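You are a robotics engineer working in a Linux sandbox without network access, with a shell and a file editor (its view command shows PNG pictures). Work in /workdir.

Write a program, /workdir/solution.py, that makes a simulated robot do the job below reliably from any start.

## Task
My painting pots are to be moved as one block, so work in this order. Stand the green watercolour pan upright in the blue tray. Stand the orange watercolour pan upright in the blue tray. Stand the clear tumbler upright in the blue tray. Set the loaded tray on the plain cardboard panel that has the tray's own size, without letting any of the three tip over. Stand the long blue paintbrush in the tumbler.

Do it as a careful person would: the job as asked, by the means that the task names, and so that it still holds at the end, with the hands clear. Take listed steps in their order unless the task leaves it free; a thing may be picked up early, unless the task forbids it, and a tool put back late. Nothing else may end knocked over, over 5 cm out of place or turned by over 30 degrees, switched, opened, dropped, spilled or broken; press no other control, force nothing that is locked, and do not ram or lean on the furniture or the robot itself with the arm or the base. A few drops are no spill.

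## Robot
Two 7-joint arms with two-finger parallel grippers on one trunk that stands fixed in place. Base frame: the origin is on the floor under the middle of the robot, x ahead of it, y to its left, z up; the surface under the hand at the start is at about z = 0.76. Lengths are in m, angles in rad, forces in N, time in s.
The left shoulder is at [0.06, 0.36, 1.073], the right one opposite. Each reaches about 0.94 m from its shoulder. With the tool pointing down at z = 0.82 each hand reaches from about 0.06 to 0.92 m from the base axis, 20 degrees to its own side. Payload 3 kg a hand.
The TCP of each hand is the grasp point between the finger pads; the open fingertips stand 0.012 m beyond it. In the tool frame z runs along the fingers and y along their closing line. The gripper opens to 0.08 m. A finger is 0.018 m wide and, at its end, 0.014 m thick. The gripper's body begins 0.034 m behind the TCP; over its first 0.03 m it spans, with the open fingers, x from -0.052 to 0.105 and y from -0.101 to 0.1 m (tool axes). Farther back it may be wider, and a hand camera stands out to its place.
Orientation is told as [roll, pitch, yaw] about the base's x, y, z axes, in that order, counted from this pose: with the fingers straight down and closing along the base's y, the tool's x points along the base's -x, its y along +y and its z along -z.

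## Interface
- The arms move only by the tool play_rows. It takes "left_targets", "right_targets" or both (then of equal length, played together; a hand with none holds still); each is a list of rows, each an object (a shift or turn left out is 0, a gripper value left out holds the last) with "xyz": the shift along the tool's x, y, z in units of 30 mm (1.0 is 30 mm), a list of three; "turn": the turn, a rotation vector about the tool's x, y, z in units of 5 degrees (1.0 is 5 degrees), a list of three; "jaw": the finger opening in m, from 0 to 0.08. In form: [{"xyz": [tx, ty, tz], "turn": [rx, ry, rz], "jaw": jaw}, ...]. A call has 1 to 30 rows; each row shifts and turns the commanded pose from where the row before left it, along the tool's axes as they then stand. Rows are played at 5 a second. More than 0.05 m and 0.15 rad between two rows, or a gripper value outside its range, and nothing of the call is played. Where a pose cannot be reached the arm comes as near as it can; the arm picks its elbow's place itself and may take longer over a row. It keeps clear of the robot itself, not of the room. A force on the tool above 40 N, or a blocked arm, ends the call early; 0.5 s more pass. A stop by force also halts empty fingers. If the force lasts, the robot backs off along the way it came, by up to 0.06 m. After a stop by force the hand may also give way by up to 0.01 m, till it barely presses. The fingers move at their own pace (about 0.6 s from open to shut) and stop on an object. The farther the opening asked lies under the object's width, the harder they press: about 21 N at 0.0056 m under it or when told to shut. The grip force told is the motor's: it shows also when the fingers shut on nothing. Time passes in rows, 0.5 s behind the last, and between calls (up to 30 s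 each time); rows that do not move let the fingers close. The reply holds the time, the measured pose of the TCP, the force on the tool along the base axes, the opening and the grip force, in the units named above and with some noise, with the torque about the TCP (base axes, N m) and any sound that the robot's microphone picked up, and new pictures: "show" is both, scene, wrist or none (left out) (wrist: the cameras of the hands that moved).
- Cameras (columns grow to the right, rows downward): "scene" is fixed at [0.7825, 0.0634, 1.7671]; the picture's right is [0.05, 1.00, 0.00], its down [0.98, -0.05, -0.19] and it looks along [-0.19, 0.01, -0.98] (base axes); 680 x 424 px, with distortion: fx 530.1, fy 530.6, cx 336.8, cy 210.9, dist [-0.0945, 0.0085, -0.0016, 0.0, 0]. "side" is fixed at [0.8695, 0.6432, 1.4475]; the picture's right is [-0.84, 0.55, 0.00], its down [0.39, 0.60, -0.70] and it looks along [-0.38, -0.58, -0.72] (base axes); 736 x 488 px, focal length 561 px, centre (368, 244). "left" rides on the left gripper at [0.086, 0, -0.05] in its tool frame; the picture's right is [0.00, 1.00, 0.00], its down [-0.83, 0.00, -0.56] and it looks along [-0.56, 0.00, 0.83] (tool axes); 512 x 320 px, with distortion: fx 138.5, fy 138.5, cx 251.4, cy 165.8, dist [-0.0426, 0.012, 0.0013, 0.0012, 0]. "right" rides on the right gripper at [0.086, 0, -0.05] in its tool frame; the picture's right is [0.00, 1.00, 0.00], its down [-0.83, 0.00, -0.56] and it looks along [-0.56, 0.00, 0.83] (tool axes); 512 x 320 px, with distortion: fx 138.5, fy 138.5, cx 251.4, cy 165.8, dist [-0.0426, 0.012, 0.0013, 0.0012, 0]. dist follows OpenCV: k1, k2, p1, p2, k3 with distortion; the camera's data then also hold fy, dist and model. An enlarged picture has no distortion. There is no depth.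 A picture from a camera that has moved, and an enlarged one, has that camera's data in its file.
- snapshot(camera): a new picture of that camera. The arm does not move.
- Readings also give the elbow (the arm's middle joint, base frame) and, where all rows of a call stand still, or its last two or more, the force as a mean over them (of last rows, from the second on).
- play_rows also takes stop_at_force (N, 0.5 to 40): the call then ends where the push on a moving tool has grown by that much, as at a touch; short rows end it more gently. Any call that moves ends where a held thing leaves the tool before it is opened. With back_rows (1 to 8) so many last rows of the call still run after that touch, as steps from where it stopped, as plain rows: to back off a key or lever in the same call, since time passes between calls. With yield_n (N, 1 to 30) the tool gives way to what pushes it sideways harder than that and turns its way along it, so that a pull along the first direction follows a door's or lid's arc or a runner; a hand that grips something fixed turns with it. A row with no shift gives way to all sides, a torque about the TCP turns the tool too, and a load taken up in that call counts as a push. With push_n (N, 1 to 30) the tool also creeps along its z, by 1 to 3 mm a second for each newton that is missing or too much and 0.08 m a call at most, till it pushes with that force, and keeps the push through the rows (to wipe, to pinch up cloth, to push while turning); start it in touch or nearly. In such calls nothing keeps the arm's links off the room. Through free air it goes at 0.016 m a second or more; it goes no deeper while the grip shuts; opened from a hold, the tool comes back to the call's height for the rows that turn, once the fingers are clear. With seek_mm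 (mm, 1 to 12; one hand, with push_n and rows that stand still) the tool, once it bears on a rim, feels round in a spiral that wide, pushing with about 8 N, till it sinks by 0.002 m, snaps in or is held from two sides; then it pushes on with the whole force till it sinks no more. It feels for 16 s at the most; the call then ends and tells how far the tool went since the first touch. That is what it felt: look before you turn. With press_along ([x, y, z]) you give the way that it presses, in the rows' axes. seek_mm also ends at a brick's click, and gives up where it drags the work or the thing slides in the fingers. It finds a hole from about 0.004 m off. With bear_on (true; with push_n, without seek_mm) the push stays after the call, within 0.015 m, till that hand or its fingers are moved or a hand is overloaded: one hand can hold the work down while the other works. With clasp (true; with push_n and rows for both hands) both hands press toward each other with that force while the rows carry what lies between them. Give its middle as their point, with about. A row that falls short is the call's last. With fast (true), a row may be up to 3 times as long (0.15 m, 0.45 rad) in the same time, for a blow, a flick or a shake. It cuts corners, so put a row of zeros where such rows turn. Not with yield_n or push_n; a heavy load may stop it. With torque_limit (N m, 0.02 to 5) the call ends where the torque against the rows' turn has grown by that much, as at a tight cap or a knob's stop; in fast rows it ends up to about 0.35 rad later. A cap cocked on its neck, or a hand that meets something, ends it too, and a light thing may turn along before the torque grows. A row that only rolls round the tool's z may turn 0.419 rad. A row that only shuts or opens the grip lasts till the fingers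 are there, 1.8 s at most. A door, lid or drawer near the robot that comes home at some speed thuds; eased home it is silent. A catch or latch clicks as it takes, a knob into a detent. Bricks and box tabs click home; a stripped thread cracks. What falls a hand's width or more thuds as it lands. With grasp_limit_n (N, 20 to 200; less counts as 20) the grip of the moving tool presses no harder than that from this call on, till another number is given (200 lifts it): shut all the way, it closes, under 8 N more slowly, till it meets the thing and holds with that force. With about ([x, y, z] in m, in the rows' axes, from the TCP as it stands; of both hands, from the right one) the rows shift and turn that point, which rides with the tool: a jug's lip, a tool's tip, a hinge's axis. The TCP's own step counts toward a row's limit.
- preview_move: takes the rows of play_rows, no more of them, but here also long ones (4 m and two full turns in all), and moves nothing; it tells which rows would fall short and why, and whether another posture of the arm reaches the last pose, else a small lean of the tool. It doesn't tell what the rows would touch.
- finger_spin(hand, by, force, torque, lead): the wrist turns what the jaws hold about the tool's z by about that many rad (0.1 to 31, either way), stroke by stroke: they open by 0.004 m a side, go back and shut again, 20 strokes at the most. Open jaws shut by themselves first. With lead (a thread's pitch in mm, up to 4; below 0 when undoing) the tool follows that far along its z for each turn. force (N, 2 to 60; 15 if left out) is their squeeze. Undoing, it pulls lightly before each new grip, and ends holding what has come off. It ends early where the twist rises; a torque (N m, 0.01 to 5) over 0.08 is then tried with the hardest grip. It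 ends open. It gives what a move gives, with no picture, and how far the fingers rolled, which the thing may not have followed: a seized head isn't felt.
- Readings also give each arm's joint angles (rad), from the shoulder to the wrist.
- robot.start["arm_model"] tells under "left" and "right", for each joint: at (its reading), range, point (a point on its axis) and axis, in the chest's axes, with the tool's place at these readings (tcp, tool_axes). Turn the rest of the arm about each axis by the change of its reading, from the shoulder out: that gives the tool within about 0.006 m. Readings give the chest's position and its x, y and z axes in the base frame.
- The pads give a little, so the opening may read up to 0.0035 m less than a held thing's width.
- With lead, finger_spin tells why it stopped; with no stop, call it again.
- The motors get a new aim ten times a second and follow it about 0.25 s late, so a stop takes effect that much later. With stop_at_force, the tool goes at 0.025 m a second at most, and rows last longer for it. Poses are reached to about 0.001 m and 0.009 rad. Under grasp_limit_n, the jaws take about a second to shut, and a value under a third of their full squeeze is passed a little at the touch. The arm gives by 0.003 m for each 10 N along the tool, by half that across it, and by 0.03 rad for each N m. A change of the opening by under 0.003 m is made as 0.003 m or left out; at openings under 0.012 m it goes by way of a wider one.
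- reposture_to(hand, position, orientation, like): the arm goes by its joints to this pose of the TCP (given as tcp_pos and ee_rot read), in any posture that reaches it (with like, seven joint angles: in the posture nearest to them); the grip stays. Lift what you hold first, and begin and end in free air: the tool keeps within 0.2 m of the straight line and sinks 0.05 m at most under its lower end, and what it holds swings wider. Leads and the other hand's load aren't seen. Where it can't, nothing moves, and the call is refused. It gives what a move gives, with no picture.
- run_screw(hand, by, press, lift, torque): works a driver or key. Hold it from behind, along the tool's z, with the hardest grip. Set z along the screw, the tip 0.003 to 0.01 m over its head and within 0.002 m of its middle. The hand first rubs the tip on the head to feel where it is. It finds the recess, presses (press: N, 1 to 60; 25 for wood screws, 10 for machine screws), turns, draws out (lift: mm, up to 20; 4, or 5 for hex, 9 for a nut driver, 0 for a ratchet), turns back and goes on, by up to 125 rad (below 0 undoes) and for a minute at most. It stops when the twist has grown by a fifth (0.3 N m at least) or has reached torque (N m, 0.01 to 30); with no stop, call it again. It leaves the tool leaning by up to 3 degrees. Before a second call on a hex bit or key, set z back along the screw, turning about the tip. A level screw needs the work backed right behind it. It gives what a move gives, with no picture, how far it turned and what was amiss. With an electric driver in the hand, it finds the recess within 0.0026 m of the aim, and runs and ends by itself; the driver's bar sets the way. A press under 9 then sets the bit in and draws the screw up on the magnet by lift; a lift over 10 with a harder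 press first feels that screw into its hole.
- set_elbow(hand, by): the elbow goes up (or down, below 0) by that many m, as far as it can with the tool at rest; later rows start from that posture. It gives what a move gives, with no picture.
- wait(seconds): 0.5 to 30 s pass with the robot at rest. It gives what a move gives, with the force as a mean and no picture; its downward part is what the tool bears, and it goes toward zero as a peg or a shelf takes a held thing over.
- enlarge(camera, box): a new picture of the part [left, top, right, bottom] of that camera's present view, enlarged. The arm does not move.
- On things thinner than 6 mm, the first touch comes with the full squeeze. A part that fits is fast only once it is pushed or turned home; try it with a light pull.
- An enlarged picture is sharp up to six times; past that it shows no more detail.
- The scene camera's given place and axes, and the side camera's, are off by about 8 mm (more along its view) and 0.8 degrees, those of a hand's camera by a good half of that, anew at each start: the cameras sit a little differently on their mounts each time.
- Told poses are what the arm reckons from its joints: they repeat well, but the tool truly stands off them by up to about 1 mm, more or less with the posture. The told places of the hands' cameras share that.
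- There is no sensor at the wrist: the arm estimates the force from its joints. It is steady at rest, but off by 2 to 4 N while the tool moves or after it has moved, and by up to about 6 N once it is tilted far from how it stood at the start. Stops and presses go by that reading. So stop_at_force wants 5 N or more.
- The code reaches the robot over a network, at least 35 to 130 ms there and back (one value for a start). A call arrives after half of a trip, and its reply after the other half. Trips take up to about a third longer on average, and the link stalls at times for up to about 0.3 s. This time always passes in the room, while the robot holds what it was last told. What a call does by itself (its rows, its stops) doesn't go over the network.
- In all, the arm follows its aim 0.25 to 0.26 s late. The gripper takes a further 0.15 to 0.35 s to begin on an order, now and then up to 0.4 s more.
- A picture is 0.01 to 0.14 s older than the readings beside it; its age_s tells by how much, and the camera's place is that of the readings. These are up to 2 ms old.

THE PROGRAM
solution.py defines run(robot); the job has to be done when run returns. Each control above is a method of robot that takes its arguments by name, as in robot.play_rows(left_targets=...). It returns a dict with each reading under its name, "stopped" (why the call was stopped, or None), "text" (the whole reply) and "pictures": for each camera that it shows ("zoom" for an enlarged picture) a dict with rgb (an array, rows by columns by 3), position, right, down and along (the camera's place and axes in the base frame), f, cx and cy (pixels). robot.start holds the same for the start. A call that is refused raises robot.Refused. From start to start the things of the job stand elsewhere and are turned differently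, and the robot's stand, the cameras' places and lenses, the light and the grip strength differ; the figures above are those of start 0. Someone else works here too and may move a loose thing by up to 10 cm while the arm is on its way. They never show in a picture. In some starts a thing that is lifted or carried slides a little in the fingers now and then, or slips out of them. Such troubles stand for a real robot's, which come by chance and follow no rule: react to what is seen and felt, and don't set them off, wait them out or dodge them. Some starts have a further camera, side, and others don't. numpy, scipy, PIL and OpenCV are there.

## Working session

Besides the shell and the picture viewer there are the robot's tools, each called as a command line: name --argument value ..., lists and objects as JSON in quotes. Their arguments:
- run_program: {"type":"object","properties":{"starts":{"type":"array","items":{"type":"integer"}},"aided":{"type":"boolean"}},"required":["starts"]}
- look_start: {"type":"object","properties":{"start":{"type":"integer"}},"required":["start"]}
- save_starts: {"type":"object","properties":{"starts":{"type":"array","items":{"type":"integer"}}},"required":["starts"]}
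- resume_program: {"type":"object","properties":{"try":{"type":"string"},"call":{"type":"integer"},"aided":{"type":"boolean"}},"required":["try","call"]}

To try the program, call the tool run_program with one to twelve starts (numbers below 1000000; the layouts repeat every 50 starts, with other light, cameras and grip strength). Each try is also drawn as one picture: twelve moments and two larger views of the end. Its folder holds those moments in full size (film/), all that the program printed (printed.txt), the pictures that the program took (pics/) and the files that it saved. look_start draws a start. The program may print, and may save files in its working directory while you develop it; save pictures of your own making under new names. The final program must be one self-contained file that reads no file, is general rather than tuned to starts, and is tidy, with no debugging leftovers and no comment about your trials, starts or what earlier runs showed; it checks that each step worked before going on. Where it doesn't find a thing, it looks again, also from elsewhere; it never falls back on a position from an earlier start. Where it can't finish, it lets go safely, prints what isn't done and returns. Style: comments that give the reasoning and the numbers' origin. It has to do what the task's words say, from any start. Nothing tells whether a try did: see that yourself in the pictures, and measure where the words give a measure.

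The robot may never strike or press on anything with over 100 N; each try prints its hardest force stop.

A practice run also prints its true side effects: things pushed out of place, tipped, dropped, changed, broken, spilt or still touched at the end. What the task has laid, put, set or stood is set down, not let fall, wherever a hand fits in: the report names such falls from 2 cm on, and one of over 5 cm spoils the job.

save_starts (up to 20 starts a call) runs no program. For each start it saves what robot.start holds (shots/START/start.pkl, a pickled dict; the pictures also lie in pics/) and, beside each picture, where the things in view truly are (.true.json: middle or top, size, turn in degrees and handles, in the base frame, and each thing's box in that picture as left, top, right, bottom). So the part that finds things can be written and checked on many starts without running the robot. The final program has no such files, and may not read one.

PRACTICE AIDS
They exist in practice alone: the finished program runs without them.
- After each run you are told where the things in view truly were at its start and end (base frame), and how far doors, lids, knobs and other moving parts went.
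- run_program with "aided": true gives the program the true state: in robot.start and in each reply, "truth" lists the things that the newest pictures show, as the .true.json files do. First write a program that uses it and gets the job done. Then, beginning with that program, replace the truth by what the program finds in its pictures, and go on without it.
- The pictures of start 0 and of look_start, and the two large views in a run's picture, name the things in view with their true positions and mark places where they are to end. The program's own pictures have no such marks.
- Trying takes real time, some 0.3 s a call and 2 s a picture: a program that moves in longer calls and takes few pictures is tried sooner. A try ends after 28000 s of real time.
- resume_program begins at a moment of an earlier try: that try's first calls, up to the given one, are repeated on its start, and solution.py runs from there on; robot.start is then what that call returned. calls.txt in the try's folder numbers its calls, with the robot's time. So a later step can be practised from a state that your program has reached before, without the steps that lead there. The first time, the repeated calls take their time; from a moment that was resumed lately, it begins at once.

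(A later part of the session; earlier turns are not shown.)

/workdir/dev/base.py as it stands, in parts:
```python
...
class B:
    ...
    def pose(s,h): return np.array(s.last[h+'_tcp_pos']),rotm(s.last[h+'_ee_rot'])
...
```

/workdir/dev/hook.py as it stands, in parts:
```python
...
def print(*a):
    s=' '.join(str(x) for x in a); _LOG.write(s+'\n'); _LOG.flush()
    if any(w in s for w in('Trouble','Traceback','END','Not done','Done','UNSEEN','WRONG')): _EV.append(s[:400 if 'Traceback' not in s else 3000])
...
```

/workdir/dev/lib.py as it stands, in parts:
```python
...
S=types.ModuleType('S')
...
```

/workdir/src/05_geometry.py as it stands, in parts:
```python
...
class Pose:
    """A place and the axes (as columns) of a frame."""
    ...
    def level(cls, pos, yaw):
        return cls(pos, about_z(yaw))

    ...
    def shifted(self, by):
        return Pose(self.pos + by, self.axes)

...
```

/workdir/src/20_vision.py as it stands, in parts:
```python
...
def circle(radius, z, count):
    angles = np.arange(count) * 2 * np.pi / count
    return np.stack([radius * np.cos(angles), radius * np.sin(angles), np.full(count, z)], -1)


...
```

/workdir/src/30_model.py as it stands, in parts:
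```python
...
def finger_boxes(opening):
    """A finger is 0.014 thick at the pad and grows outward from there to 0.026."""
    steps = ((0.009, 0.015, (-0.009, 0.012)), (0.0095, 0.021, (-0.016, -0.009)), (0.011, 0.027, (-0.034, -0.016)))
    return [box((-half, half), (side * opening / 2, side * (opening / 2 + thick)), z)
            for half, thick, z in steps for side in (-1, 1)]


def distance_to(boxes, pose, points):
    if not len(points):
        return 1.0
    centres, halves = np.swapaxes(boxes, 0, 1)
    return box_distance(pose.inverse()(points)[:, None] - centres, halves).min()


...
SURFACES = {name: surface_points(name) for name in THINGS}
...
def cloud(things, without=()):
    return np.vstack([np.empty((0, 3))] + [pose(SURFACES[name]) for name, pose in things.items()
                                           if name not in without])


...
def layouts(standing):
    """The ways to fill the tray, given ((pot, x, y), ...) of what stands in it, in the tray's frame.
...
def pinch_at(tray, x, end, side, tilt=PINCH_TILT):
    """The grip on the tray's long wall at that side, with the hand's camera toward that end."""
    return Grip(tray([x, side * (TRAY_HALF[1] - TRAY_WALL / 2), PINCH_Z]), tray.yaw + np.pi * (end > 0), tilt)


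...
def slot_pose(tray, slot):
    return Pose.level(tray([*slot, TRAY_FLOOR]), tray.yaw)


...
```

```bash
cd /workdir; cat src/20_vision.py; cat dev/hook.py dev/x_drop.py dev/build.sh
```

```text
# ----------------------------------------------------------------------------------------------
# Finding things: a coarse template search on a level plane, then a fit of the thing's outline
# ----------------------------------------------------------------------------------------------

def ramp(values, low, high):
    return np.clip((values - low) / (high - low), 0, 1)


def colour_map(view, kind):
    """Per-pixel measures. They are ratios of the colour channels, so light and shade drop out.
    As logarithms, red/green is about 0.75 for the table, 0.55 for orange paint, 0.25 for cardboard
    and -0.3 for green paint; green/blue is 0.45, 0.85, 0.45 and 1.0; blue/red is -1.2 for the
    table and above 0 for the tray and the brush's handle."""
    if kind not in view.maps:
        r, g, b = np.moveaxis(np.log(cv2.GaussianBlur(view.rgb, (0, 0), 0.6) + 5), -1, 0)
        red, yellow, blue = r - g, g - b, b - r
        view.maps[kind] = {
            "table": lambda: ramp(red, 0.38, 0.52) * ramp(red - yellow, -0.08, 0.08),
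            "green": lambda: ramp(-red, 0.0, 0.1) * ramp(yellow, 0.2, 0.4),
            "orange": lambda: ramp(red, 0.02, 0.1) * ramp(yellow - red, -0.2, -0.05) * ramp(-blue, 0.25, 0.45),
            "cardboard": lambda: ramp(-red, -0.55, -0.42) * ramp(-blue, 0.05, 0.2) * ramp(g, 3.7, 4.1),
            "blue": lambda: ramp(blue, -0.3, -0.05),
            "bluish": lambda: ramp(blue, -0.8, -0.1) * ramp(-yellow, -0.3, -0.1),
            "blueness": lambda: blue,
            "yellowness": lambda: yellow,
            "brightness": lambda: g,
            "darkness": lambda: -r,
        }[kind]().astype(np.float32)
    return view.maps[kind]


def circle(radius, z, count):
    angles = np.arange(count) * 2 * np.pi / count
    return np.stack([radius * np.cos(angles), radius * np.sin(angles), np.full(count, z)], -1)


def rectangle(half, corner, z):
    """Points about 6 mm apart on the straight parts of a rectangle's sides, with their normals."""
    points, normals = [], []
    for axis, sign in itertools.product((0, 1), (-1, 1)):
        reach = half[1 - axis] - corner
        for along in np.linspace(-reach, reach, int(reach / 0.003)):
            points.append(np.insert([along, z], axis, sign * half[axis]))
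            normals.append(sign * np.eye(3)[axis])
    return np.array(points), np.array(normals)


class Shape:
    """What a thing looks like. Its frame has the origin in the middle of its foot and z up.
    `outline(eye)` gives points on its edges, and their directions counterclockwise round it."""
    period = 0.0        # of its turn about z; 0 for a round thing
    line_width = 0.0    # its outline is a step, or else a line that wide
    bleed = 0.0         # pixels by which blur moves that step inward
    tolerance = 0.0011  # how far from the outline an edge may lie
    least = 0.65        # share of the outline that has to show where the place isn't known
    cell, turn_step = 0.0025, np.radians(7.5)    # of the template search

    def coarse_map(self, view, points):
        return view.sample(colour_map(view, self.colour), points)

    def bands(self, x, y):
        """Where the coarse map is to be high, and where low."""
        distance = box_distance(np.stack([x, y], -1), self.half, self.corner)
        return distance < -self.slack, (distance > self.slack) & (distance < self.slack + 0.01)

    def strength(self, line, lag):
        """How clear an edge is at each sample of the lines, which run outward across the outline."""
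        return line[:, :-2 * lag] - line[:, 2 * lag:]

    def guesses(self, pose):
        """The poses to fit from, for a match of the template."""
        return [pose]

    def probes(self):
        """Points that have to show the thing's own colour."""
        return circle(0.5 * self.half[1], self.level, 16)

    def has_colour(self, view, pose):
        points = pose(self.probes())
        values, shown = view.sample(colour_map(view, self.colour), points)
        shown &= ~view.hides(points, self.name)
        return shown.any() and values[shown].mean() > 0.5


class Pan(Shape):
    """Known by its disc of paint, which is far yellower than the white rim round it."""
    half, corner, slack, level = (PAN_RADIUS,) * 2, PAN_RADIUS, 0.004, PAN_HEIGHT - 0.0005
    edge, contrast, size = "yellowness", 0.1, 0.03
    least, bleed = 0.7, 0.8

    def __init__(self, colour):
        self.colour, self.name = colour, colour + " pan"

    def outline(self, eye):
        points = circle(0.02, self.level, 48)
        return points, unit(np.cross(UP, points))


class Tumbler(Shape):
    """The glass is clear but for its rim, which shows as a dark ring."""
    name, level, line_width, ring = "tumbler", TUMBLER_HEIGHT, 0.0026, 0.0311
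    edge, contrast, size, cell = "darkness", 0.07, 0.05, 0.0015
    least, tolerance = 0.7, 0.0015

    def outline(self, eye):
        points = circle(self.ring, self.level, 64)
        return points, unit(np.cross(UP, points))

    def strength(self, line, lag):
        # The closing fills in the thin highlight that runs along the rim when it is seen from above.
        filled = cv2.morphologyEx(line, cv2.MORPH_CLOSE, np.ones((1, lag // 4 * 2 + 1), np.uint8))
        return cv2.blur(filled, (lag // 3 * 2 + 1, 1))[:, lag:-lag] - np.maximum(line[:, :-2 * lag], line[:, 2 * lag:])

    def coarse_map(self, view, points):
        dark, shown = view.sample(colour_map(view, "darkness"), points)
        thin = cv2.morphologyEx(dark, cv2.MORPH_TOPHAT, np.ones((5, 5), np.uint8))
        return ramp(thin, 0.03, 0.2).astype(np.float32), shown

    def bands(self, x, y):
        distance = np.abs(np.hypot(x, y) - self.ring)
        return distance < 0.0012, (distance > 0.004) & (distance < 0.008)

    def has_colour(self, view, pose):
        return True


class Tray(Shape):
    """Known by its blue silhouette: the rim on the far sides and the foot on the near ones."""
    name, half, corner, slack, level = "tray", TRAY_HALF, 0.01, 0.008, TRAY_HEIGHT / 2
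    colour, edge, contrast, size, period = "blue", "blueness", 0.3, 0.1, np.pi
    tolerance = 0.0018

    def outline(self, eye):
        # The rim is rounded, so its silhouette lies a little below its top.
        points, normals = rectangle(np.add(self.half, 0.0004), 0.012, TRAY_HEIGHT - 0.0017)
        points[np.sum((eye - points) * normals, -1) > 0, 2] = 0.0015
        return points, np.cross(UP, normals)

    def probes(self):
        # The rim, which stays in sight when the tray is full.
        return rectangle(np.subtract(self.half, 0.002), 0.012, TRAY_HEIGHT - 0.001)[0]


class Panel(Shape):
    name, half, corner, slack, level = "panel", TRAY_HALF, 0.0, 0.004, PANEL_HEIGHT
    colour, edge, contrast, size, period = "cardboard", "brightness", 0.15, 0.1, np.pi
    least = 0.7

    def outline(self, eye):
        points, normals = rectangle(self.half, 0.004, self.level)
        return points, np.cross(UP, normals)

    def coarse_map(self, view, points):
        # What the tray covers may or may not be the panel.
        values, shown = super().coarse_map(view, points)
        return np.where(view.hides(points, self.name), np.float32(0.5), values), shown

    def probes(self):
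        return rectangle(np.subtract(self.half, 0.008), 0.004, self.level)[0]


class Brush(Shape):
    """Known by its tapered blue handle; its x runs toward the bristles."""
    name, level, turn_step, ferrule = "brush", BRUSH_RADIUS, np.radians(5), 0.0525
    colour, edge, contrast, size, period = "bluish", "blueness", 0.25, 0.125, 2 * np.pi
    profile = ((-0.111, -0.08, -0.05, -0.02, 0.025, 0.0525),        # along the handle
               (0.0012, 0.0025, 0.0035, 0.0043, 0.0047, 0.0039))    # its radius there

    def on_axis(self, x):
        return np.outer(x, [1.0, 0, 0]) + self.level * UP

    def outline(self, eye):
        """Both sides, the tail's end and the ferrule's border. The taper is too slight to tell the
        place along the handle, so the sides count as parallel."""
        x = np.linspace(-0.106, 0.048, 24)
        radius = np.interp(x, *self.profile)[:, None]
        # A round handle's silhouette lies across the line of sight.
        ahead = np.array([1.0, 0, 0])
        side = unit(np.cross(eye - self.level * UP, ahead))
        spread = np.linspace(-1, 1, 6)[:, None] * side
        points = [self.on_axis(x) + radius * side, self.on_axis(x) - radius * side,
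                  self.on_axis([-0.1105]) + 0.0005 * spread,
                  self.on_axis([self.ferrule]) + 0.0036 * np.cross(ahead, side) + 0.0015 * spread]
        return np.vstack(points), np.repeat([-ahead, ahead, -side, side], [len(part) for part in points], 0)

    def bands(self, x, y):
        """The thick part of the handle, centred: which end is which is left to the fit."""
        along, on_axis = np.abs(x) < 0.06, np.abs(y) < 0.003
        beside = along & (np.abs(np.abs(y) - 0.011) < 0.002)
        return along & on_axis, beside | (on_axis & (np.abs(np.abs(x) - 0.105) < 0.015))

    def guesses(self, pose):
        return [pose @ Pose.level([0, 0, 0], turn) @ Pose.level([shift, 0, 0], 0)
                for turn in (0, np.pi) for shift in (0.0, 0.018, 0.036)]

    def has_colour(self, view, pose):
        """Besides the blue, ferrule and bristles have to lie at the head, and the tail be bluer."""
        x = np.linspace(0.06, 0.102, 12)
        table, shown = view.sample(colour_map(view, "table"), pose(self.on_axis(x)))
        head, tail = (view.sample(colour_map(view, "blueness"), pose(self.on_axis(end * x)))[0] for end in (1, -1))
        return (super().has_colour(view, pose) and shown.any() and table[shown].mean() < 0.6
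                and tail.mean() > head[shown].mean() + 0.1)

    def probes(self):
        return self.on_axis(np.linspace(-0.07, 0.045, 16))

    def border(self, view, pose):
        """How far toward the bristles the blue ends from where it should, and how sharply. Seen from
        the holding hand the tail mirrors the room, but this border stays plain."""
        x = np.arange(-0.025, 0.025, 0.00025)
        lines = self.on_axis(self.ferrule + x) + 0.0036 * UP + np.linspace(-0.002, 0.002, 5)[:, None, None] * [0, 1, 0]
        blue = np.median(view.sample(colour_map(view, "blueness"), pose(lines))[0], 0)
        drop = np.convolve(blue, np.repeat([-1, 1], 16) / 16, "valid")
        return x[drop.argmax() + 16], drop.max()


SHAPES = {shape.name: shape for shape in (Pan("green"), Pan("orange"), Tumbler(), Tray(), Panel(), Brush())}

# The outline in the thing's frame; for each point of it a point on the line of sight to the edge
# that was found, the way across that edge, the metres per pixel there, and two flags.
Edges = collections.namedtuple("Edges", "outline tangents found across pixel shown clear")


def trace_edges(view, shape, pose, reach):
    """Looks across the expected outline, `reach` m to both sides, for the thing's edge."""
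    outline, tangents = shape.outline(pose.inverse()(view.pos))
    points, along = pose(outline), tangents @ pose.axes.T
    across = unit(np.cross(points - view.pos, along))
    pixels = view.project(points)
    shown = view.inside(pixels, 2) & ~view.hides(points, shape.name)
    pixel = 1e-4 / np.maximum(np.linalg.norm(view.project(points + 1e-4 * across) - pixels, axis=1), 1e-3)
    usual = np.median(pixel[shown]) if shown.any() else 0.001
    step = max(0.33 * usual, 0.00015)
    span = int(np.ceil(max(reach, 1.5 * usual) / step))
    lag = int(round(max(shape.line_width, 0.0007, usual * (2.0 if shape.line_width else 1.4)) / step))
    offsets = np.arange(-span - lag, span + lag + 1) * step
    line = view.sample(colour_map(view, shape.edge), points[:, None] + offsets[:, None] * across[:, None])[0]
    strength = shape.strength(cv2.GaussianBlur(line, (2 * lag + 1, 1), min(lag / 4, max(1.2, usual / step / 2))), lag)
    # Of several clear edges the one nearest to the expected place wins; then we climb to its top.
    best = np.argmax(strength * (1 - 0.5 * np.linspace(-1, 1, 2 * span + 1) ** 2), axis=1)
    rows = np.arange(len(best))
    for _ in range(lag):
        options = np.clip([best, best + 1, best - 1], 0, 2 * span)
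        best = options[np.argmax(strength[rows, options], 0), rows]
    found = points + ((best - span) * step + shape.bleed * pixel)[:, None] * across
    return Edges(outline, tangents, found, unit(np.cross(found - view.pos, along)), pixel, shown,
                 shown & (strength[rows, best] > shape.contrast))


# The share is that of the visible outline which lies on an edge. A fit isn't firm if it rests on
# parallel edges alone: it then has kept the place along them that it began with.
Fit = collections.namedtuple("Fit", "pose share firm")
NO_FIT = Fit(None, 0.0, False)
share_of = operator.attrgetter("share")


def fit(view, shape, pose, reaches, free=None, pivot=None):
    """Moves the pose till the outline lies on the picture's edges. `free` lists the motions allowed
    (shift, and turn about the pivot, in base axes); by default those of a thing on a level surface."""
    free = np.eye(6)[[0, 1, 5] if shape.period else [0, 1]] if free is None else np.asarray(free)
    pivot = pose.pos if pivot is None else pivot
    for reach in reaches:
        edges = trace_edges(view, shape, pose, reach)
        if edges.clear.mean() < 0.15:
            return Fit(pose, 0.0, False)
        tolerance = np.maximum(shape.tolerance, 0.8 * edges.pixel)

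        def misses():
            return np.sum((pose(edges.outline) - edges.found) * edges.across, -1)

        for softness in (reach, reach / 2, reach / 4, 0.0):
            moves = free[:, None, :3] + np.cross(free[:, None, 3:], pose(edges.outline) - pivot)
            slopes = np.sum(moves * edges.across, -1).T
            weights = edges.clear / (1 + (misses() / np.maximum(tolerance, softness)) ** 2) ** 2
            # A slight damping leaves alone what the visible edges don't determine.
            damping = np.diag(4e-3 * np.sum(moves[:, edges.clear] ** 2, (1, 2)))
            motion = -np.linalg.solve(slopes.T @ (slopes * weights[:, None]) + damping,
                                      slopes.T @ (weights * misses())) @ free
            turn = Rotation.from_rotvec(motion[3:]).as_matrix()
            pose = Pose(pivot + turn @ (pose.pos - pivot) + motion[:3], turn @ pose.axes)
    hits = edges.clear & (np.abs(misses()) < tolerance)
    directions = edges.tangents[hits, :2]
    return Fit(pose, hits.sum() / max(edges.shown.sum(), 0.45 * len(hits)),
               np.linalg.eigvalsh(directions.T @ directions)[0] > 2.5)


def candidates(view, shape, z, area, count):
    """The best places and turns of the shape's template, for a foot at height z."""
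    pad = shape.size + 0.02
    points = grid(*[(low - pad, high + pad) for low, high in area], z + shape.level, shape.cell)
    values, shown = shape.coarse_map(view, points)
    # From afar or at a flat angle, anything may look like the thing.
    steep = unit(view.pos - points)[..., 2]
    values = values * (shown & (steep > 0.4) & (view.footprint(points) < 0.0035 * steep ** 0.5))
    cells = int(pad / shape.cell)
    x, y = np.mgrid[-cells:cells + 1, -cells:cells + 1] * shape.cell
    best, best_yaw = np.full(values.shape, -1.0, np.float32), np.zeros(values.shape)
    for yaw in np.arange(0, np.pi, shape.turn_step) if shape.period else [0.0]:
        high, low = shape.bands(x * np.cos(yaw) + y * np.sin(yaw), y * np.cos(yaw) - x * np.sin(yaw))
        score = cv2.filter2D(values, -1, (high / high.sum() - low / low.sum()).astype(np.float32),
                             borderType=cv2.BORDER_CONSTANT)
        best_yaw[score > best] = yaw
        best = np.maximum(best, score)
    best[:cells] = best[-cells:] = best[:, :cells] = best[:, -cells:] = -1
    poses = []
    for _ in range(count):
        i, j = np.unravel_index(best.argmax(), best.shape)
        if best[i, j] < 0.2:
            break
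        poses.append(Pose.level([*points[i, j, :2], z], best_yaw[i, j]))
        cv2.circle(best, (int(j), int(i)), int(0.025 / shape.cell), -1, -1)
    return poses


def detect(view, shape, z, area=WORK_AREA):
    """The best fit of a thing that stands at height z somewhere in the area, or NO_FIT."""
    best = NO_FIT
    wide = 0.014 if shape.period else 0.005
    for pose in candidates(view, shape, z, area, 5):
        for start in shape.guesses(pose):
            found = fit(view, shape, start, (wide, wide / 2, 0.003, 0.002))
            if found.firm and found.share >= max(shape.least, best.share) and shape.has_colour(view, found.pose):
                best = found
    return best



# ---- DEV HOOK ----
import pickle, traceback, time, builtins
_LOG=open('dev.txt','w'); _EV=[]
def print(*a):
    s=' '.join(str(x) for x in a); _LOG.write(s+'\n'); _LOG.flush()
    if any(w in s for w in('Trouble','Traceback','END','Not done','Done','UNSEEN','WRONG')): _EV.append(s[:400 if 'Traceback' not in s else 3000])
TN={'green watercolour pan':'green pan','orange watercolour pan':'orange pan','tumbler':'tumbler','parts tray':'tray','cardboard panel':'panel','art brush':'brush'}
class Spy:
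    def __init__(s,robot):
        s._r=robot; s.start=robot.start; s.Refused=robot.Refused; s.log=[]; s.n=0; s.truth={}; s.job=None; s.last=dict(robot.start); s.sights=[]; s.truth_n=-1
        s.take(robot.start)
        for c,p in robot.start['pictures'].items(): s.log.append((0,c,p,dict(s.truth),{k:v for k,v in s.last.items() if k not in('pictures','truth','text')},{}))
    def take(s,rep):
        for t in rep.get('truth') or []:
            if t['name'] in TN and 'centre' in t:
                n=TN[t['name']]; o=s.truth.get(n); s.truth[n]=t
                h=s.job.holding if s.job else None
                if h and h.name==n:
                    s.truth_n=s.n
                    tool=s.job.arms.tool(h.hand); loc=tool.inverse()(np.array(t['centre']))*1000
                    print(f"      [{s.n}] held {n}: centre in tool {np.round(loc,1)} yaw {t['yaw']} tilt {t['tilt']} z {t['foot_top_z']}")
                elif o and (np.linalg.norm(np.subtract(o['centre'],t['centre']))>0.0025 or abs(o['tilt']-t['tilt'])>2):
                    if not(h and h.name=='tray' and n in POTS and t['tilt']<3):
                        print(f"      [{s.n}] truth {n}: {o['centre']} {o['yaw']} -> {t['centre']} {t['yaw']} tilt {t['tilt']}")
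    def __getattr__(s,name):
        f=getattr(s._r,name)
        def g(**kw):
            s.n+=1
            inj=name=='play_rows' and inject(s,kw)
            rep=f(**kw)
            if inj: rep['stopped']='injected'
            s.last.update(rep)
            if s.job: s.job.arms.reading.update({k:v for k,v in rep.items()})
            if name=='preview_move' and 'every row' not in rep['text']: print(f"      [{s.n}] preview:",rep['text'][:200])
            if rep.get('stopped'): print(f"      [{s.n}] t={rep.get('clock')} STOPPED:",rep['stopped'],{k:v for k,v in rep.items() if k.endswith(('tcp_pos','_force','gap')) and k[:4]==list(kw)[0][:4]})
            for line in rep['text'].split('\n'):
                if any(w in line for w in('sound','thud','click','heard')): print(f"      [{s.n}] SOUND",line[:150])
            if rep.get('pictures'): s.take(rep)
            for c,p in (rep.get('pictures') or {}).items():
                s.log.append((s.n,kw.get('camera',c),p,dict(s.truth),{k:v for k,v in s.last.items() if k not in('pictures','truth','text')},dict(things={k:(v.pos,v.axes) for k,v in s.job.things.items()},holding=s.job.holding and (s.job.holding.name,s.job.holding.hand,s.job.holding.pose.pos,s.job.holding.pose.axes))))
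            return rep
        return g
import random
DROPS={}
def inject(spy,kw):
    job=spy.job; h=job and job.holding
    if not h or h.name not in DROPS or 'stop_at_force' in kw or 'tray' not in job.things: return False
    rows=kw.get(h.hand+'_targets')
    if not rows or len(rows)<5: return False
    tool=job.arms.tool(h.hand); start=tool.pos.copy()
    for k,r in enumerate(rows):
        tool=tool@Pose(np.array(r['xyz'])*0.03,Rotation.from_rotvec(np.radians(5)*np.array(r['turn'])).as_matrix())
        d=box_distance(job.things['panel' if h.name=='tray' else 'tray'].inverse()(tool.pos)[:2],TRAY_HALF)
        if d<DROPS[h.name] and np.linalg.norm(tool.pos[:2]-start[:2])>0.01:
            k=max(k-1,0); rows[k]['jaw']=min(job.arms.gap(h.hand)+0.007,0.08); del rows[k+5:]
            while len(rows)<k+5: rows.append({})
            rows[k+4]={'jaw':0.0}
            print(f'Trouble INJECT {h.name} at {DROPS.pop(h.name):.3f}'); return True
    return False
def _err(job,name):
    t=job.arms.robot.truth.get(name); p=job.things.get(name)
    if not t or p is None: return ''
    per=SHAPES[name].period
    return f"err {np.round((p.pos[:2]-t['centre'][:2])*1000,1)}"+(f" {np.degrees(wrap(p.yaw-np.radians(t['yaw']),per)):.1f}deg" if per else '')
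def _wrap(name,fmt):
    f=getattr(Job,name)
    def g(self,*a,**k):
        r=f(self,*a,**k)
        print(f"   [{self.arms.robot.n}] t={self.arms.reading['clock']} {name}",fmt(self,r,*a,**k)); return r
    setattr(Job,name,g)
_wrap('look',lambda j,r,c,n,*a,**k:f"{c} {n} {r} {_err(j,n) if r else ''}")
_wrap('survey',lambda j,r:{n:_err(j,n) for n in j.things})
_wrap('take',lambda j,r,n,*a:f"{n} {r.hand} cost {r.cost:.1f} yaw {r.pick.yaw:.2f},{r.pick.tilt:.2f}->{r.place.yaw:.2f},{r.place.tilt:.2f} gap {j.arms.gap(r.hand)}")
_wrap('follow',lambda j,r,*a,**k:f"slid={r} at {np.round(j.arms.tool(j.holding.hand).pos,3)} gap {j.arms.gap(j.holding.hand)}")
_wrap('release',lambda j,r,*a,**k:'')
_wrap('relocate',lambda j,r,n,*a,**k:n)
_wrap('confirm_standing',lambda j,r,*a,**k:np.round(j.things['brush'].pos,3))
_ch=Job.check_hold
def check_hold(self):
    r=_ch(self)
    spy=self.arms.robot; n=self.holding.name; t=spy.truth.get(n)
    if r: print('Trouble (small slide noted)',n)
    if t and spy.truth_n==spy.n:
        mid={'tumbler':0.0425,'tray':0.015,'brush':0.005}.get(n,0.009)
        d=self.things[n](mid*UP)-t['centre']; dt=abs(np.degrees(self.things[n].tilt)-t['tilt'])
        if np.linalg.norm(d)>0.004 or dt>4.5: print(f"      [{spy.n}] UNSEEN SLIDE {n} {np.round(-d*1000,1)} tilt {dt:.0f}")
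    return r
Job.check_hold=check_hold
_sight=Job.sight
def tpose(job,name):
    t=job.arms.robot.truth.get(name)
    if not t or t['tilt']>6: return None
    return Pose.level(np.array(t['centre'])-{'tumbler':0.0425,'tray':0.015,'brush':0.005,'panel':0.0015}.get(name,0.009)*UP,np.radians(t['yaw']))
def sight(self,camera,name,pose,reach,*a,**k):
    spy=self.arms.robot; n0=spy.n
    r=_sight(self,camera,name,pose,reach,*a,**k)
    if spy.n==n0: return r
    spy.sights.append((spy.n,name,pose.pos,pose.axes,reach))
    t=tpose(self,name)
    if t is None: return r
    if r is None and np.abs(t.pos-pose.pos)[:2].max()<reach and not(name=='panel' and 'tray' in self.things and np.linalg.norm(self.things['tray'].pos-t.pos)<0.01):
        print(f"      [{spy.n}] MISS {name} reach {reach}")
    elif r is not None and displacement(name,t,r)>0.006:
        print(f"      [{spy.n}] WRONG {name} by {displacement(name,t,r):.4f}")
    return r
Job.sight=sight
def run(robot):
    spy=Spy(robot); job=Job(spy); spy.job=job; t=time.process_time()
    try: EXPERIMENT(job) if 'EXPERIMENT' in globals() else job.run()
    except Exception: print(traceback.format_exc())
    finally:
        pickle.dump((spy.log,job.eyes.mounts),open('log.pkl','wb')); pickle.dump(spy.sights,open('sights.pkl','wb'))
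        print('END calls',spy.n,'pics',len(spy.log),'clock',job.arms.reading['clock'],'cpu',round(time.process_time()-t))
        builtins.print('\n'.join(e if len(e)>400 else e[:110] for e in _EV[-6:]))

def shoot(job,name):
    spy=job.arms.robot; pose=job.last_seen.pop(name); ns=[]
    for hand in job.vantages(pose,(-0.02,)*3):
        job.eyes.zoom_on(hand,name,pose,FAR); ns.append(spy.n)
    t=spy.truth[name]; tray=job.things['tray']
    print(f"END {name} tilt {t['tilt']} z {t['foot_top_z']} in tray {np.round(tray.inverse()(np.array(t['centre']))[:2]*1000)} moved {np.linalg.norm(pose.pos[:2]-t['centre'][:2]):.3f}")
    SHOTS.append((name,ns,pose.pos,t))
    job.things[name]=job.grounded(name,Pose.level(t['centre'],0))
SHOTS=[]
def EXPERIMENT(job):
    random.seed(float(job.arms.reading['left_tcp_pos'][0])+time.time())
    job.survey(); slots=loading_plan(job.things,())[1]
    for pot,r in(('green pan',0.016),('orange pan',0.016),('tumbler',0.025)):
      for _ in range(2):
        DROPS[pot]=random.uniform(-r,r*0.6)
        if attempt(lambda:job.stand_pot(pot,slots[pot])): break
        attempt(job.recover)
        if pot not in job.last_seen: break
        shoot(job,pot); attempt(lambda:job.examine('tray'))
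        if job.arms.robot.truth[pot]['tilt']>5 or pot in contents(job.things): break
    pickle.dump(SHOTS,open('shots.pkl','wb'))
    _EV[:]=[]
#!/bin/bash
cd /workdir
cat src/*.py > solution.py
[ "$1" = final ] || cat dev/hook.py >> solution.py
[ -n "$2" ] && cat dev/$2.py >> solution.py
python3 -c "import ast;ast.parse(open('/workdir/solution.py').read())" && wc solution.py
```

```bash
cd /workdir; cat dev/t19.py dev/lib.py dev/ctx.sh dev/view.py; python3 dev/t19.py '017*'; ls runs | tail -14; W=200 dev/ctx.sh 017_start105 4 8 MISS
```

```text
# true clearance of the pinching fingers to the tumbler's rim on the way down
import sys,glob,os; sys.path.insert(0,'/workdir/dev')
from view import *
for d in sorted(glob.glob('/workdir/runs/'+sys.argv[1])):
    log,m=load(os.path.basename(d)); prev=None
    for e in log:
        h=e[5].get('holding')
        if h and h[0]=='tray' and prev!='tray':
            tool=tool_of(e,h[1]); t=e[3]['tumbler']; p=truth_pose(t,'tumbler')
            rim=p(S.circle(S.TUMBLER_RADIUS,S.TUMBLER_HEIGHT,128))
            gaps=[(S.distance_to(S.finger_boxes(0.014),tool.shifted(z*S.UP),rim),z) for z in np.arange(0,0.1,0.002)]
            print(os.path.basename(d),e[0],'rim gap %.1f at tcp z %.3f'%(min(gaps)[0]*1000,min(gaps)[1]+tool.pos[2]),'body %.1f'%(1000*S.distance_to(S.HAND_BODY,tool,rim)),'tumbler in tool',tool.inverse()(p.pos+0.018*S.UP)*1000)
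        prev=h and h[0]
import glob,types,sys
S=types.ModuleType('S')
for f in sorted(glob.glob('/workdir/src/*.py')): exec(compile(open(f).read(),f,'exec'),S.__dict__)
#!/bin/bash
# ctx.sh RUN before after [pattern]
grep -B${2:-3} -A${3:-1} -E "${4:-Trouble}" /workdir/runs/$1/dev.txt | sed -e 's/^ *//' -e 's/centre in tool //' -e "s/; the commanded pose.*got//" | cut -c1-${W:-190}
import sys,pickle,glob; sys.path.insert(0,'/workdir/dev')
from lib import S; from mont import mont; import numpy as np, cv2
from scipy.spatial.transform import Rotation
np.set_printoptions(precision=2,suppress=True,linewidth=160)
def load(run):
    d=glob.glob(f'/workdir/runs/{run}')[0]
    return pickle.load(open(d+'/log.pkl','rb'))
MID={'tumbler':0.0425,'tray':0.015,'brush':0.005,'panel':0.0015}
def truth_pose(t,name):
    return S.Pose.level(np.array(t['centre'])-[0,0,MID.get(name,0.009)],np.radians(t['yaw']))
def tool_of(e,hand):
    r=e[4]; return S.Pose(r[hand+'_tcp_pos'],Rotation.from_euler('xyz',r[hand+'_ee_rot']).as_matrix()@S.TOOL_DOWN)
class Lazy(dict):
    def __init__(s,log,m): super().__init__({e[0] if e[0] else e[1]:e for e in log}); s.m=m
    def __getitem__(s,k):
        e=dict.__getitem__(s,k); v=S.View(e[2],e[1],s.m[e[1]],{})
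        v.solids=S.solids({n:S.Pose(*p) for n,p in e[5].get('things',{}).items()})
        if e[1] in S.HANDS: v.solids['hand']=(tool_of(e,e[1]),S.HAND_BODY[:2]+S.finger_boxes(e[4][e[1]+'_finger_gap']))
        return v,e
    def entry(s,k): return dict.__getitem__(s,k)
def views(run): return Lazy(*load(run))
def draw(v,poses,scale=1,col=(0,255,0)):
    im=np.ascontiguousarray(v.rgb[...,::-1].astype(np.uint8))
    for n,p in poses.items():
        for u in v.project(p(S.SHAPES[n].outline(p.inverse()(v.pos))[0])):
            if abs(u).max()<2000: cv2.circle(im,(int(round(u[0])),int(round(u[1]))),0,col,-1)
    return im
def draw_edges(v,name,pose,label='',reach=0.002):
    im=draw(v,{}); E=S.trace_edges(v,S.SHAPES[name],pose,reach)
    miss=np.abs(np.sum((pose(E.outline)-E.found)*E.across,-1))<np.maximum(0.0011,0.8*E.pixel)
    for u,w,c,s,m in zip(v.project(E.found),v.project(pose(E.outline)),E.clear,E.shown,miss):
        if not c: u=w
        if abs(u).max()<2000: cv2.circle(im,(int(round(u[0])),int(round(u[1]))),1,(0,255,0) if c and m else (0,255,255) if c else (255,0,255) if s else (255,80,0),-1)
    cv2.putText(im,label,(4,14),0,0.5,(255,255,0),1); return im
if __name__=='__main__':
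    ims=[]; cache={}
    for a in sys.argv[2:]:
        run,ks=a.split(':'); V=cache.setdefault(run,views(run))
        keys=[]
        for k in ks.split(','):
            keys+=list(range(int(k.split('-')[0]),int(k.split('-')[1])+1)) if '-' in k else [int(k) if k.isdigit() else k]
        for k in keys:
            if k not in V: continue
            v,e=V[k]
            im=draw(v,{n:S.Pose(*p) for n,p in e[5].get('things',{}).items()})
            cv2.putText(im,f'{run[-7:]}:{k} {v.camera}',(4,14),0,0.5,(255,255,0),1); ims.append(im)
    mont(ims,int(sys.argv[1]),512)
017_start100 96 rim gap 46.9 at tcp z 0.856 body 22.2 tumbler in tool [73.71 62.88 33.86]
017_start101 94 rim gap 46.3 at tcp z 0.856 body 21.8 tumbler in tool [ 73.52 -62.16  33.76]
017_start102 98 rim gap 3.7 at tcp z 0.856 body 5.5 tumbler in tool [ 41.96 -36.95  19.02]
017_start103 95 rim gap 14.0 at tcp z 0.856 body 6.4 tumbler in tool [51.98 36.09 24.43]
017_start104 103 rim gap 19.0 at tcp z 0.855 body 7.1 tumbler in tool [56.74 34.67 27.39]
017_start105 121 rim gap 47.0 at tcp z 0.856 body 19.3 tumbler in tool [76.73 57.3  35.07]
017_start106 94 rim gap 0.6 at tcp z 0.855 body 4.9 tumbler in tool [38.98 36.62 16.98]
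017_start107 95 rim gap -0.5 at tcp z 0.854 body 6.4 tumbler in tool [37.45 34.98 17.96]
017_start108 92 rim gap 2.3 at tcp z 0.856 body 5.6 tumbler in tool [ 40.   -37.97  18.28]
017_start109 137 rim gap 2.4 at tcp z 0.856 body 5.4 tumbler in tool [41.17 35.78 18.46]
017_start109 165 rim gap 2.1 at tcp z 0.855 body 5.2 tumbler in tool [40.18 37.45 17.8 ]
017_start110 98 rim gap 46.9 at tcp z 0.856 body 20.3 tumbler in tool [ 75.59 -59.9   34.11]
017_start111 95 rim gap -0.2 at tcp z 0.855 body 5.6 tumbler in tool [38.38 34.93 17.59]
016_start75
016_start76
017_start100
017_start101
017_start102
017_start103
017_start104
017_start105
017_start106
017_start107
017_start108
017_start109
017_start110
017_start111
[39] t=95.2 look left green pan True err [-0.5  0.1]
Now standing the orange pan in the tray
[41] t=100.9 look left orange pan True err [-0.3 -0.7]
[44] truth orange pan: [0.614, 0.356, 0.769] 95.0 -> [0.62, 0.264, 0.769] 100.0 tilt 0
[47] MISS orange pan reach 0.12
[47] t=107.6 look left orange pan False 
Trouble: the orange pan isn't where it should be
Now finding the orange pan
[50] MISS orange pan reach 0.12
[50] t=109.0 look left orange pan False 
[53] MISS orange pan reach 0.12
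[53] t=113.4 look left orange pan False 
[66] t=124.0 look left orange pan True err [-0.6  0.2]
Now standing the orange pan in the tray
[68] t=130.9 look left orange pan True err [-0.7 -0.2]
[74] held orange pan: [ 0.4 -0.2 10.6] yaw 100.0 tilt 0 z [0.76, 0.778]
[76] held orange pan: [ 0.4  0.1 10.6] yaw 100.0 tilt 1 z [0.797, 0.816]
[76] t=140.4 follow slid=False at [0.62  0.264 0.817] gap 0.0422
[76] t=140.4 take orange pan left cost 0.5 yaw -1.68,0.00->-1.67,0.00 gap 0.0422
```

```bash
cd /workdir; cat > dev/t21.py <<'E'
import sys; sys.path.insert(0,'/workdir/dev')
from view import *
tray=S.Pose.level([0.6,0,0.76],0)
for c,slots,pinch in S.layouts(())[::4]:
    print(c,{k:v*1000 for k,v in slots.items()},pinch)
    th={'tray':tray,**{p:S.slot_pose(tray,slots[p]) for p in S.POTS}}
    others=S.cloud(th,['tray']); own=tray(S.SURFACES['tray'])
    rim=th['tumbler'](S.circle(S.TUMBLER_RADIUS,S.TUMBLER_HEIGHT,128))
    for dx in np.arange(0.004,-0.02,-0.003):
        g=S.pinch_at(tray,pinch[0]+dx*pinch[1],*pinch[1:])
        sweep=min(S.distance_to(S.finger_boxes(0.014),g.pose.shifted(z*S.UP),rim) for z in np.arange(0,0.1,0.001))
        print('  %.0f finger %.1f sweep %.1f body'%(dx*1000,1000*S.distance_to(S.finger_boxes(0.014),g.pose,others),sweep*1000),np.array([1000*S.distance_to([b],g.pose,others) for b in S.HAND_BODY]), 'own %.1f'%(1000*S.distance_to(S.HAND_BODY,g.pose,own)))
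E
python3 dev/t21.py | head -42; python3 dev/view.py 3 017_start105:44-53
```

```text
0.1379870572210784 {'green pan': array([-6.4 , 21.49]), 'orange pan': array([-46.49,  -3.99]), 'tumbler': array([ 37.49, -12.49])} (np.float64(-0.008887799196495494), 1, -1)
  4 finger 1.7 sweep 0.1 body [ 7.31  8.6  22.46  5.35 13.69 52.85] own 9.7
  1 finger 4.4 sweep 2.8 body [10.31 11.48 23.58  5.41 14.83 54.07] own 9.7
  -2 finger 6.7 sweep 5.5 body [13.31 14.41 24.71  5.57 15.99 55.3 ] own 9.8
  -5 finger 6.0 sweep 8.3 body [16.31 17.36 25.85  5.28 17.16 56.52] own 10.8
  -8 finger 5.2 sweep 11.1 body [19.31 20.33 26.99  5.73 18.33 57.74] own 12.0
  -11 finger 4.4 sweep 13.9 body [22.31 23.31 28.14  5.33 19.51 58.97] own 13.2
  -14 finger 4.7 sweep 16.8 body [23.71 26.29 29.3   5.36 20.69 60.19] own 14.4
  -17 finger 2.9 sweep 19.7 body [23.71 29.27 30.41  5.66 21.84 61.41] own 15.7
0.13798706898682928 {'green pan': array([-46.49,  -3.99]), 'orange pan': array([-6.4 , 21.49]), 'tumbler': array([ 37.49, -12.49])} (np.float64(-0.008887799274313919), 1, -1)
  4 finger 1.7 sweep 0.1 body [ 7.31  8.6  22.46  5.35 13.69 52.85] own 9.7
  1 finger 4.4 sweep 2.8 body [10.31 11.48 23.58  5.41 14.83 54.07] own 9.7
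  -2 finger 6.7 sweep 5.5 body [13.31 14.41 24.71  5.57 15.99 55.3 ] own 9.8
  -5 finger 6.0 sweep 8.3 body [16.31 17.36 25.85  5.28 17.16 56.52] own 10.8
  -8 finger 5.2 sweep 11.1 body [19.31 20.33 26.99  5.73 18.33 57.74] own 12.0
  -11 finger 4.4 sweep 13.9 body [22.31 23.31 28.14  5.33 19.51 58.97] own 13.2
  -14 finger 4.7 sweep 16.8 body [23.71 26.29 29.3   5.36 20.69 60.19] own 14.4
  -17 finger 2.9 sweep 19.7 body [23.71 29.27 30.41  5.66 21.84 61.41] own 15.7
3.775053318256222 {'green pan': array([ -7.19, -21.28]), 'orange pan': array([-28.75,  21.28]), 'tumbler': array([37.28, 12.28])} (np.float64(-0.04546706592655779), 1, -1)
  4 finger 1.5 sweep 43.7 body [30.22 41.22 57.89 19.6  39.43 68.35] own 15.7
  1 finger 3.2 sweep 46.4 body [31.44 42.44 59.94 20.48 40.55 69.99] own 15.7
  -2 finger 6.0 sweep 49.0 body [32.66 43.66 61.72 21.37 41.86 71.72] own 15.9
  -5 finger 8.9 sweep 51.6 body [33.88 44.88 63.58 22.21 43.34 73.53] own 16.7
  -8 finger 11.8 sweep 54.3 body [35.11 46.11 65.52 23.09 44.97 75.42] own 17.9
  -11 finger 14.8 sweep 57.0 body [36.33 47.33 67.54 23.99 46.53 77.37] own 19.1
  -14 finger 17.8 sweep 59.7 body [37.55 48.55 69.63 24.93 48.19 79.4 ] own 20.4
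  -17 finger 20.8 sweep 62.4 body [38.78 49.78 71.79 25.88 49.97 81.48] own 21.6
3.7750533219462605 {'green pan': array([-28.75,  21.28]), 'orange pan': array([ -7.19, -21.28]), 'tumbler': array([37.28, 12.28])} (np.float64(-0.04546706596058162), 1, -1)
  4 finger 1.5 sweep 43.7 body [30.22 41.22 57.89 19.6  39.43 68.35] own 15.7
  1 finger 3.2 sweep 46.4 body [31.44 42.44 59.94 20.48 40.55 69.99] own 15.7
  -2 finger 6.0 sweep 49.0 body [32.66 43.66 61.72 21.37 41.86 71.72] own 15.9
  -5 finger 8.9 sweep 51.6 body [33.88 44.88 63.58 22.21 43.34 73.53] own 16.7
  -8 finger 11.8 sweep 54.3 body [35.11 46.11 65.52 23.09 44.97 75.42] own 17.9
  -11 finger 14.8 sweep 57.0 body [36.33 47.33 67.54 23.99 46.53 77.37] own 19.1
  -14 finger 17.8 sweep 59.7 body [37.55 48.55 69.63 24.93 48.19 79.4 ] own 20.4
  -17 finger 20.8 sweep 62.4 body [38.78 49.78 71.79 25.88 49.97 81.48] own 21.6
```

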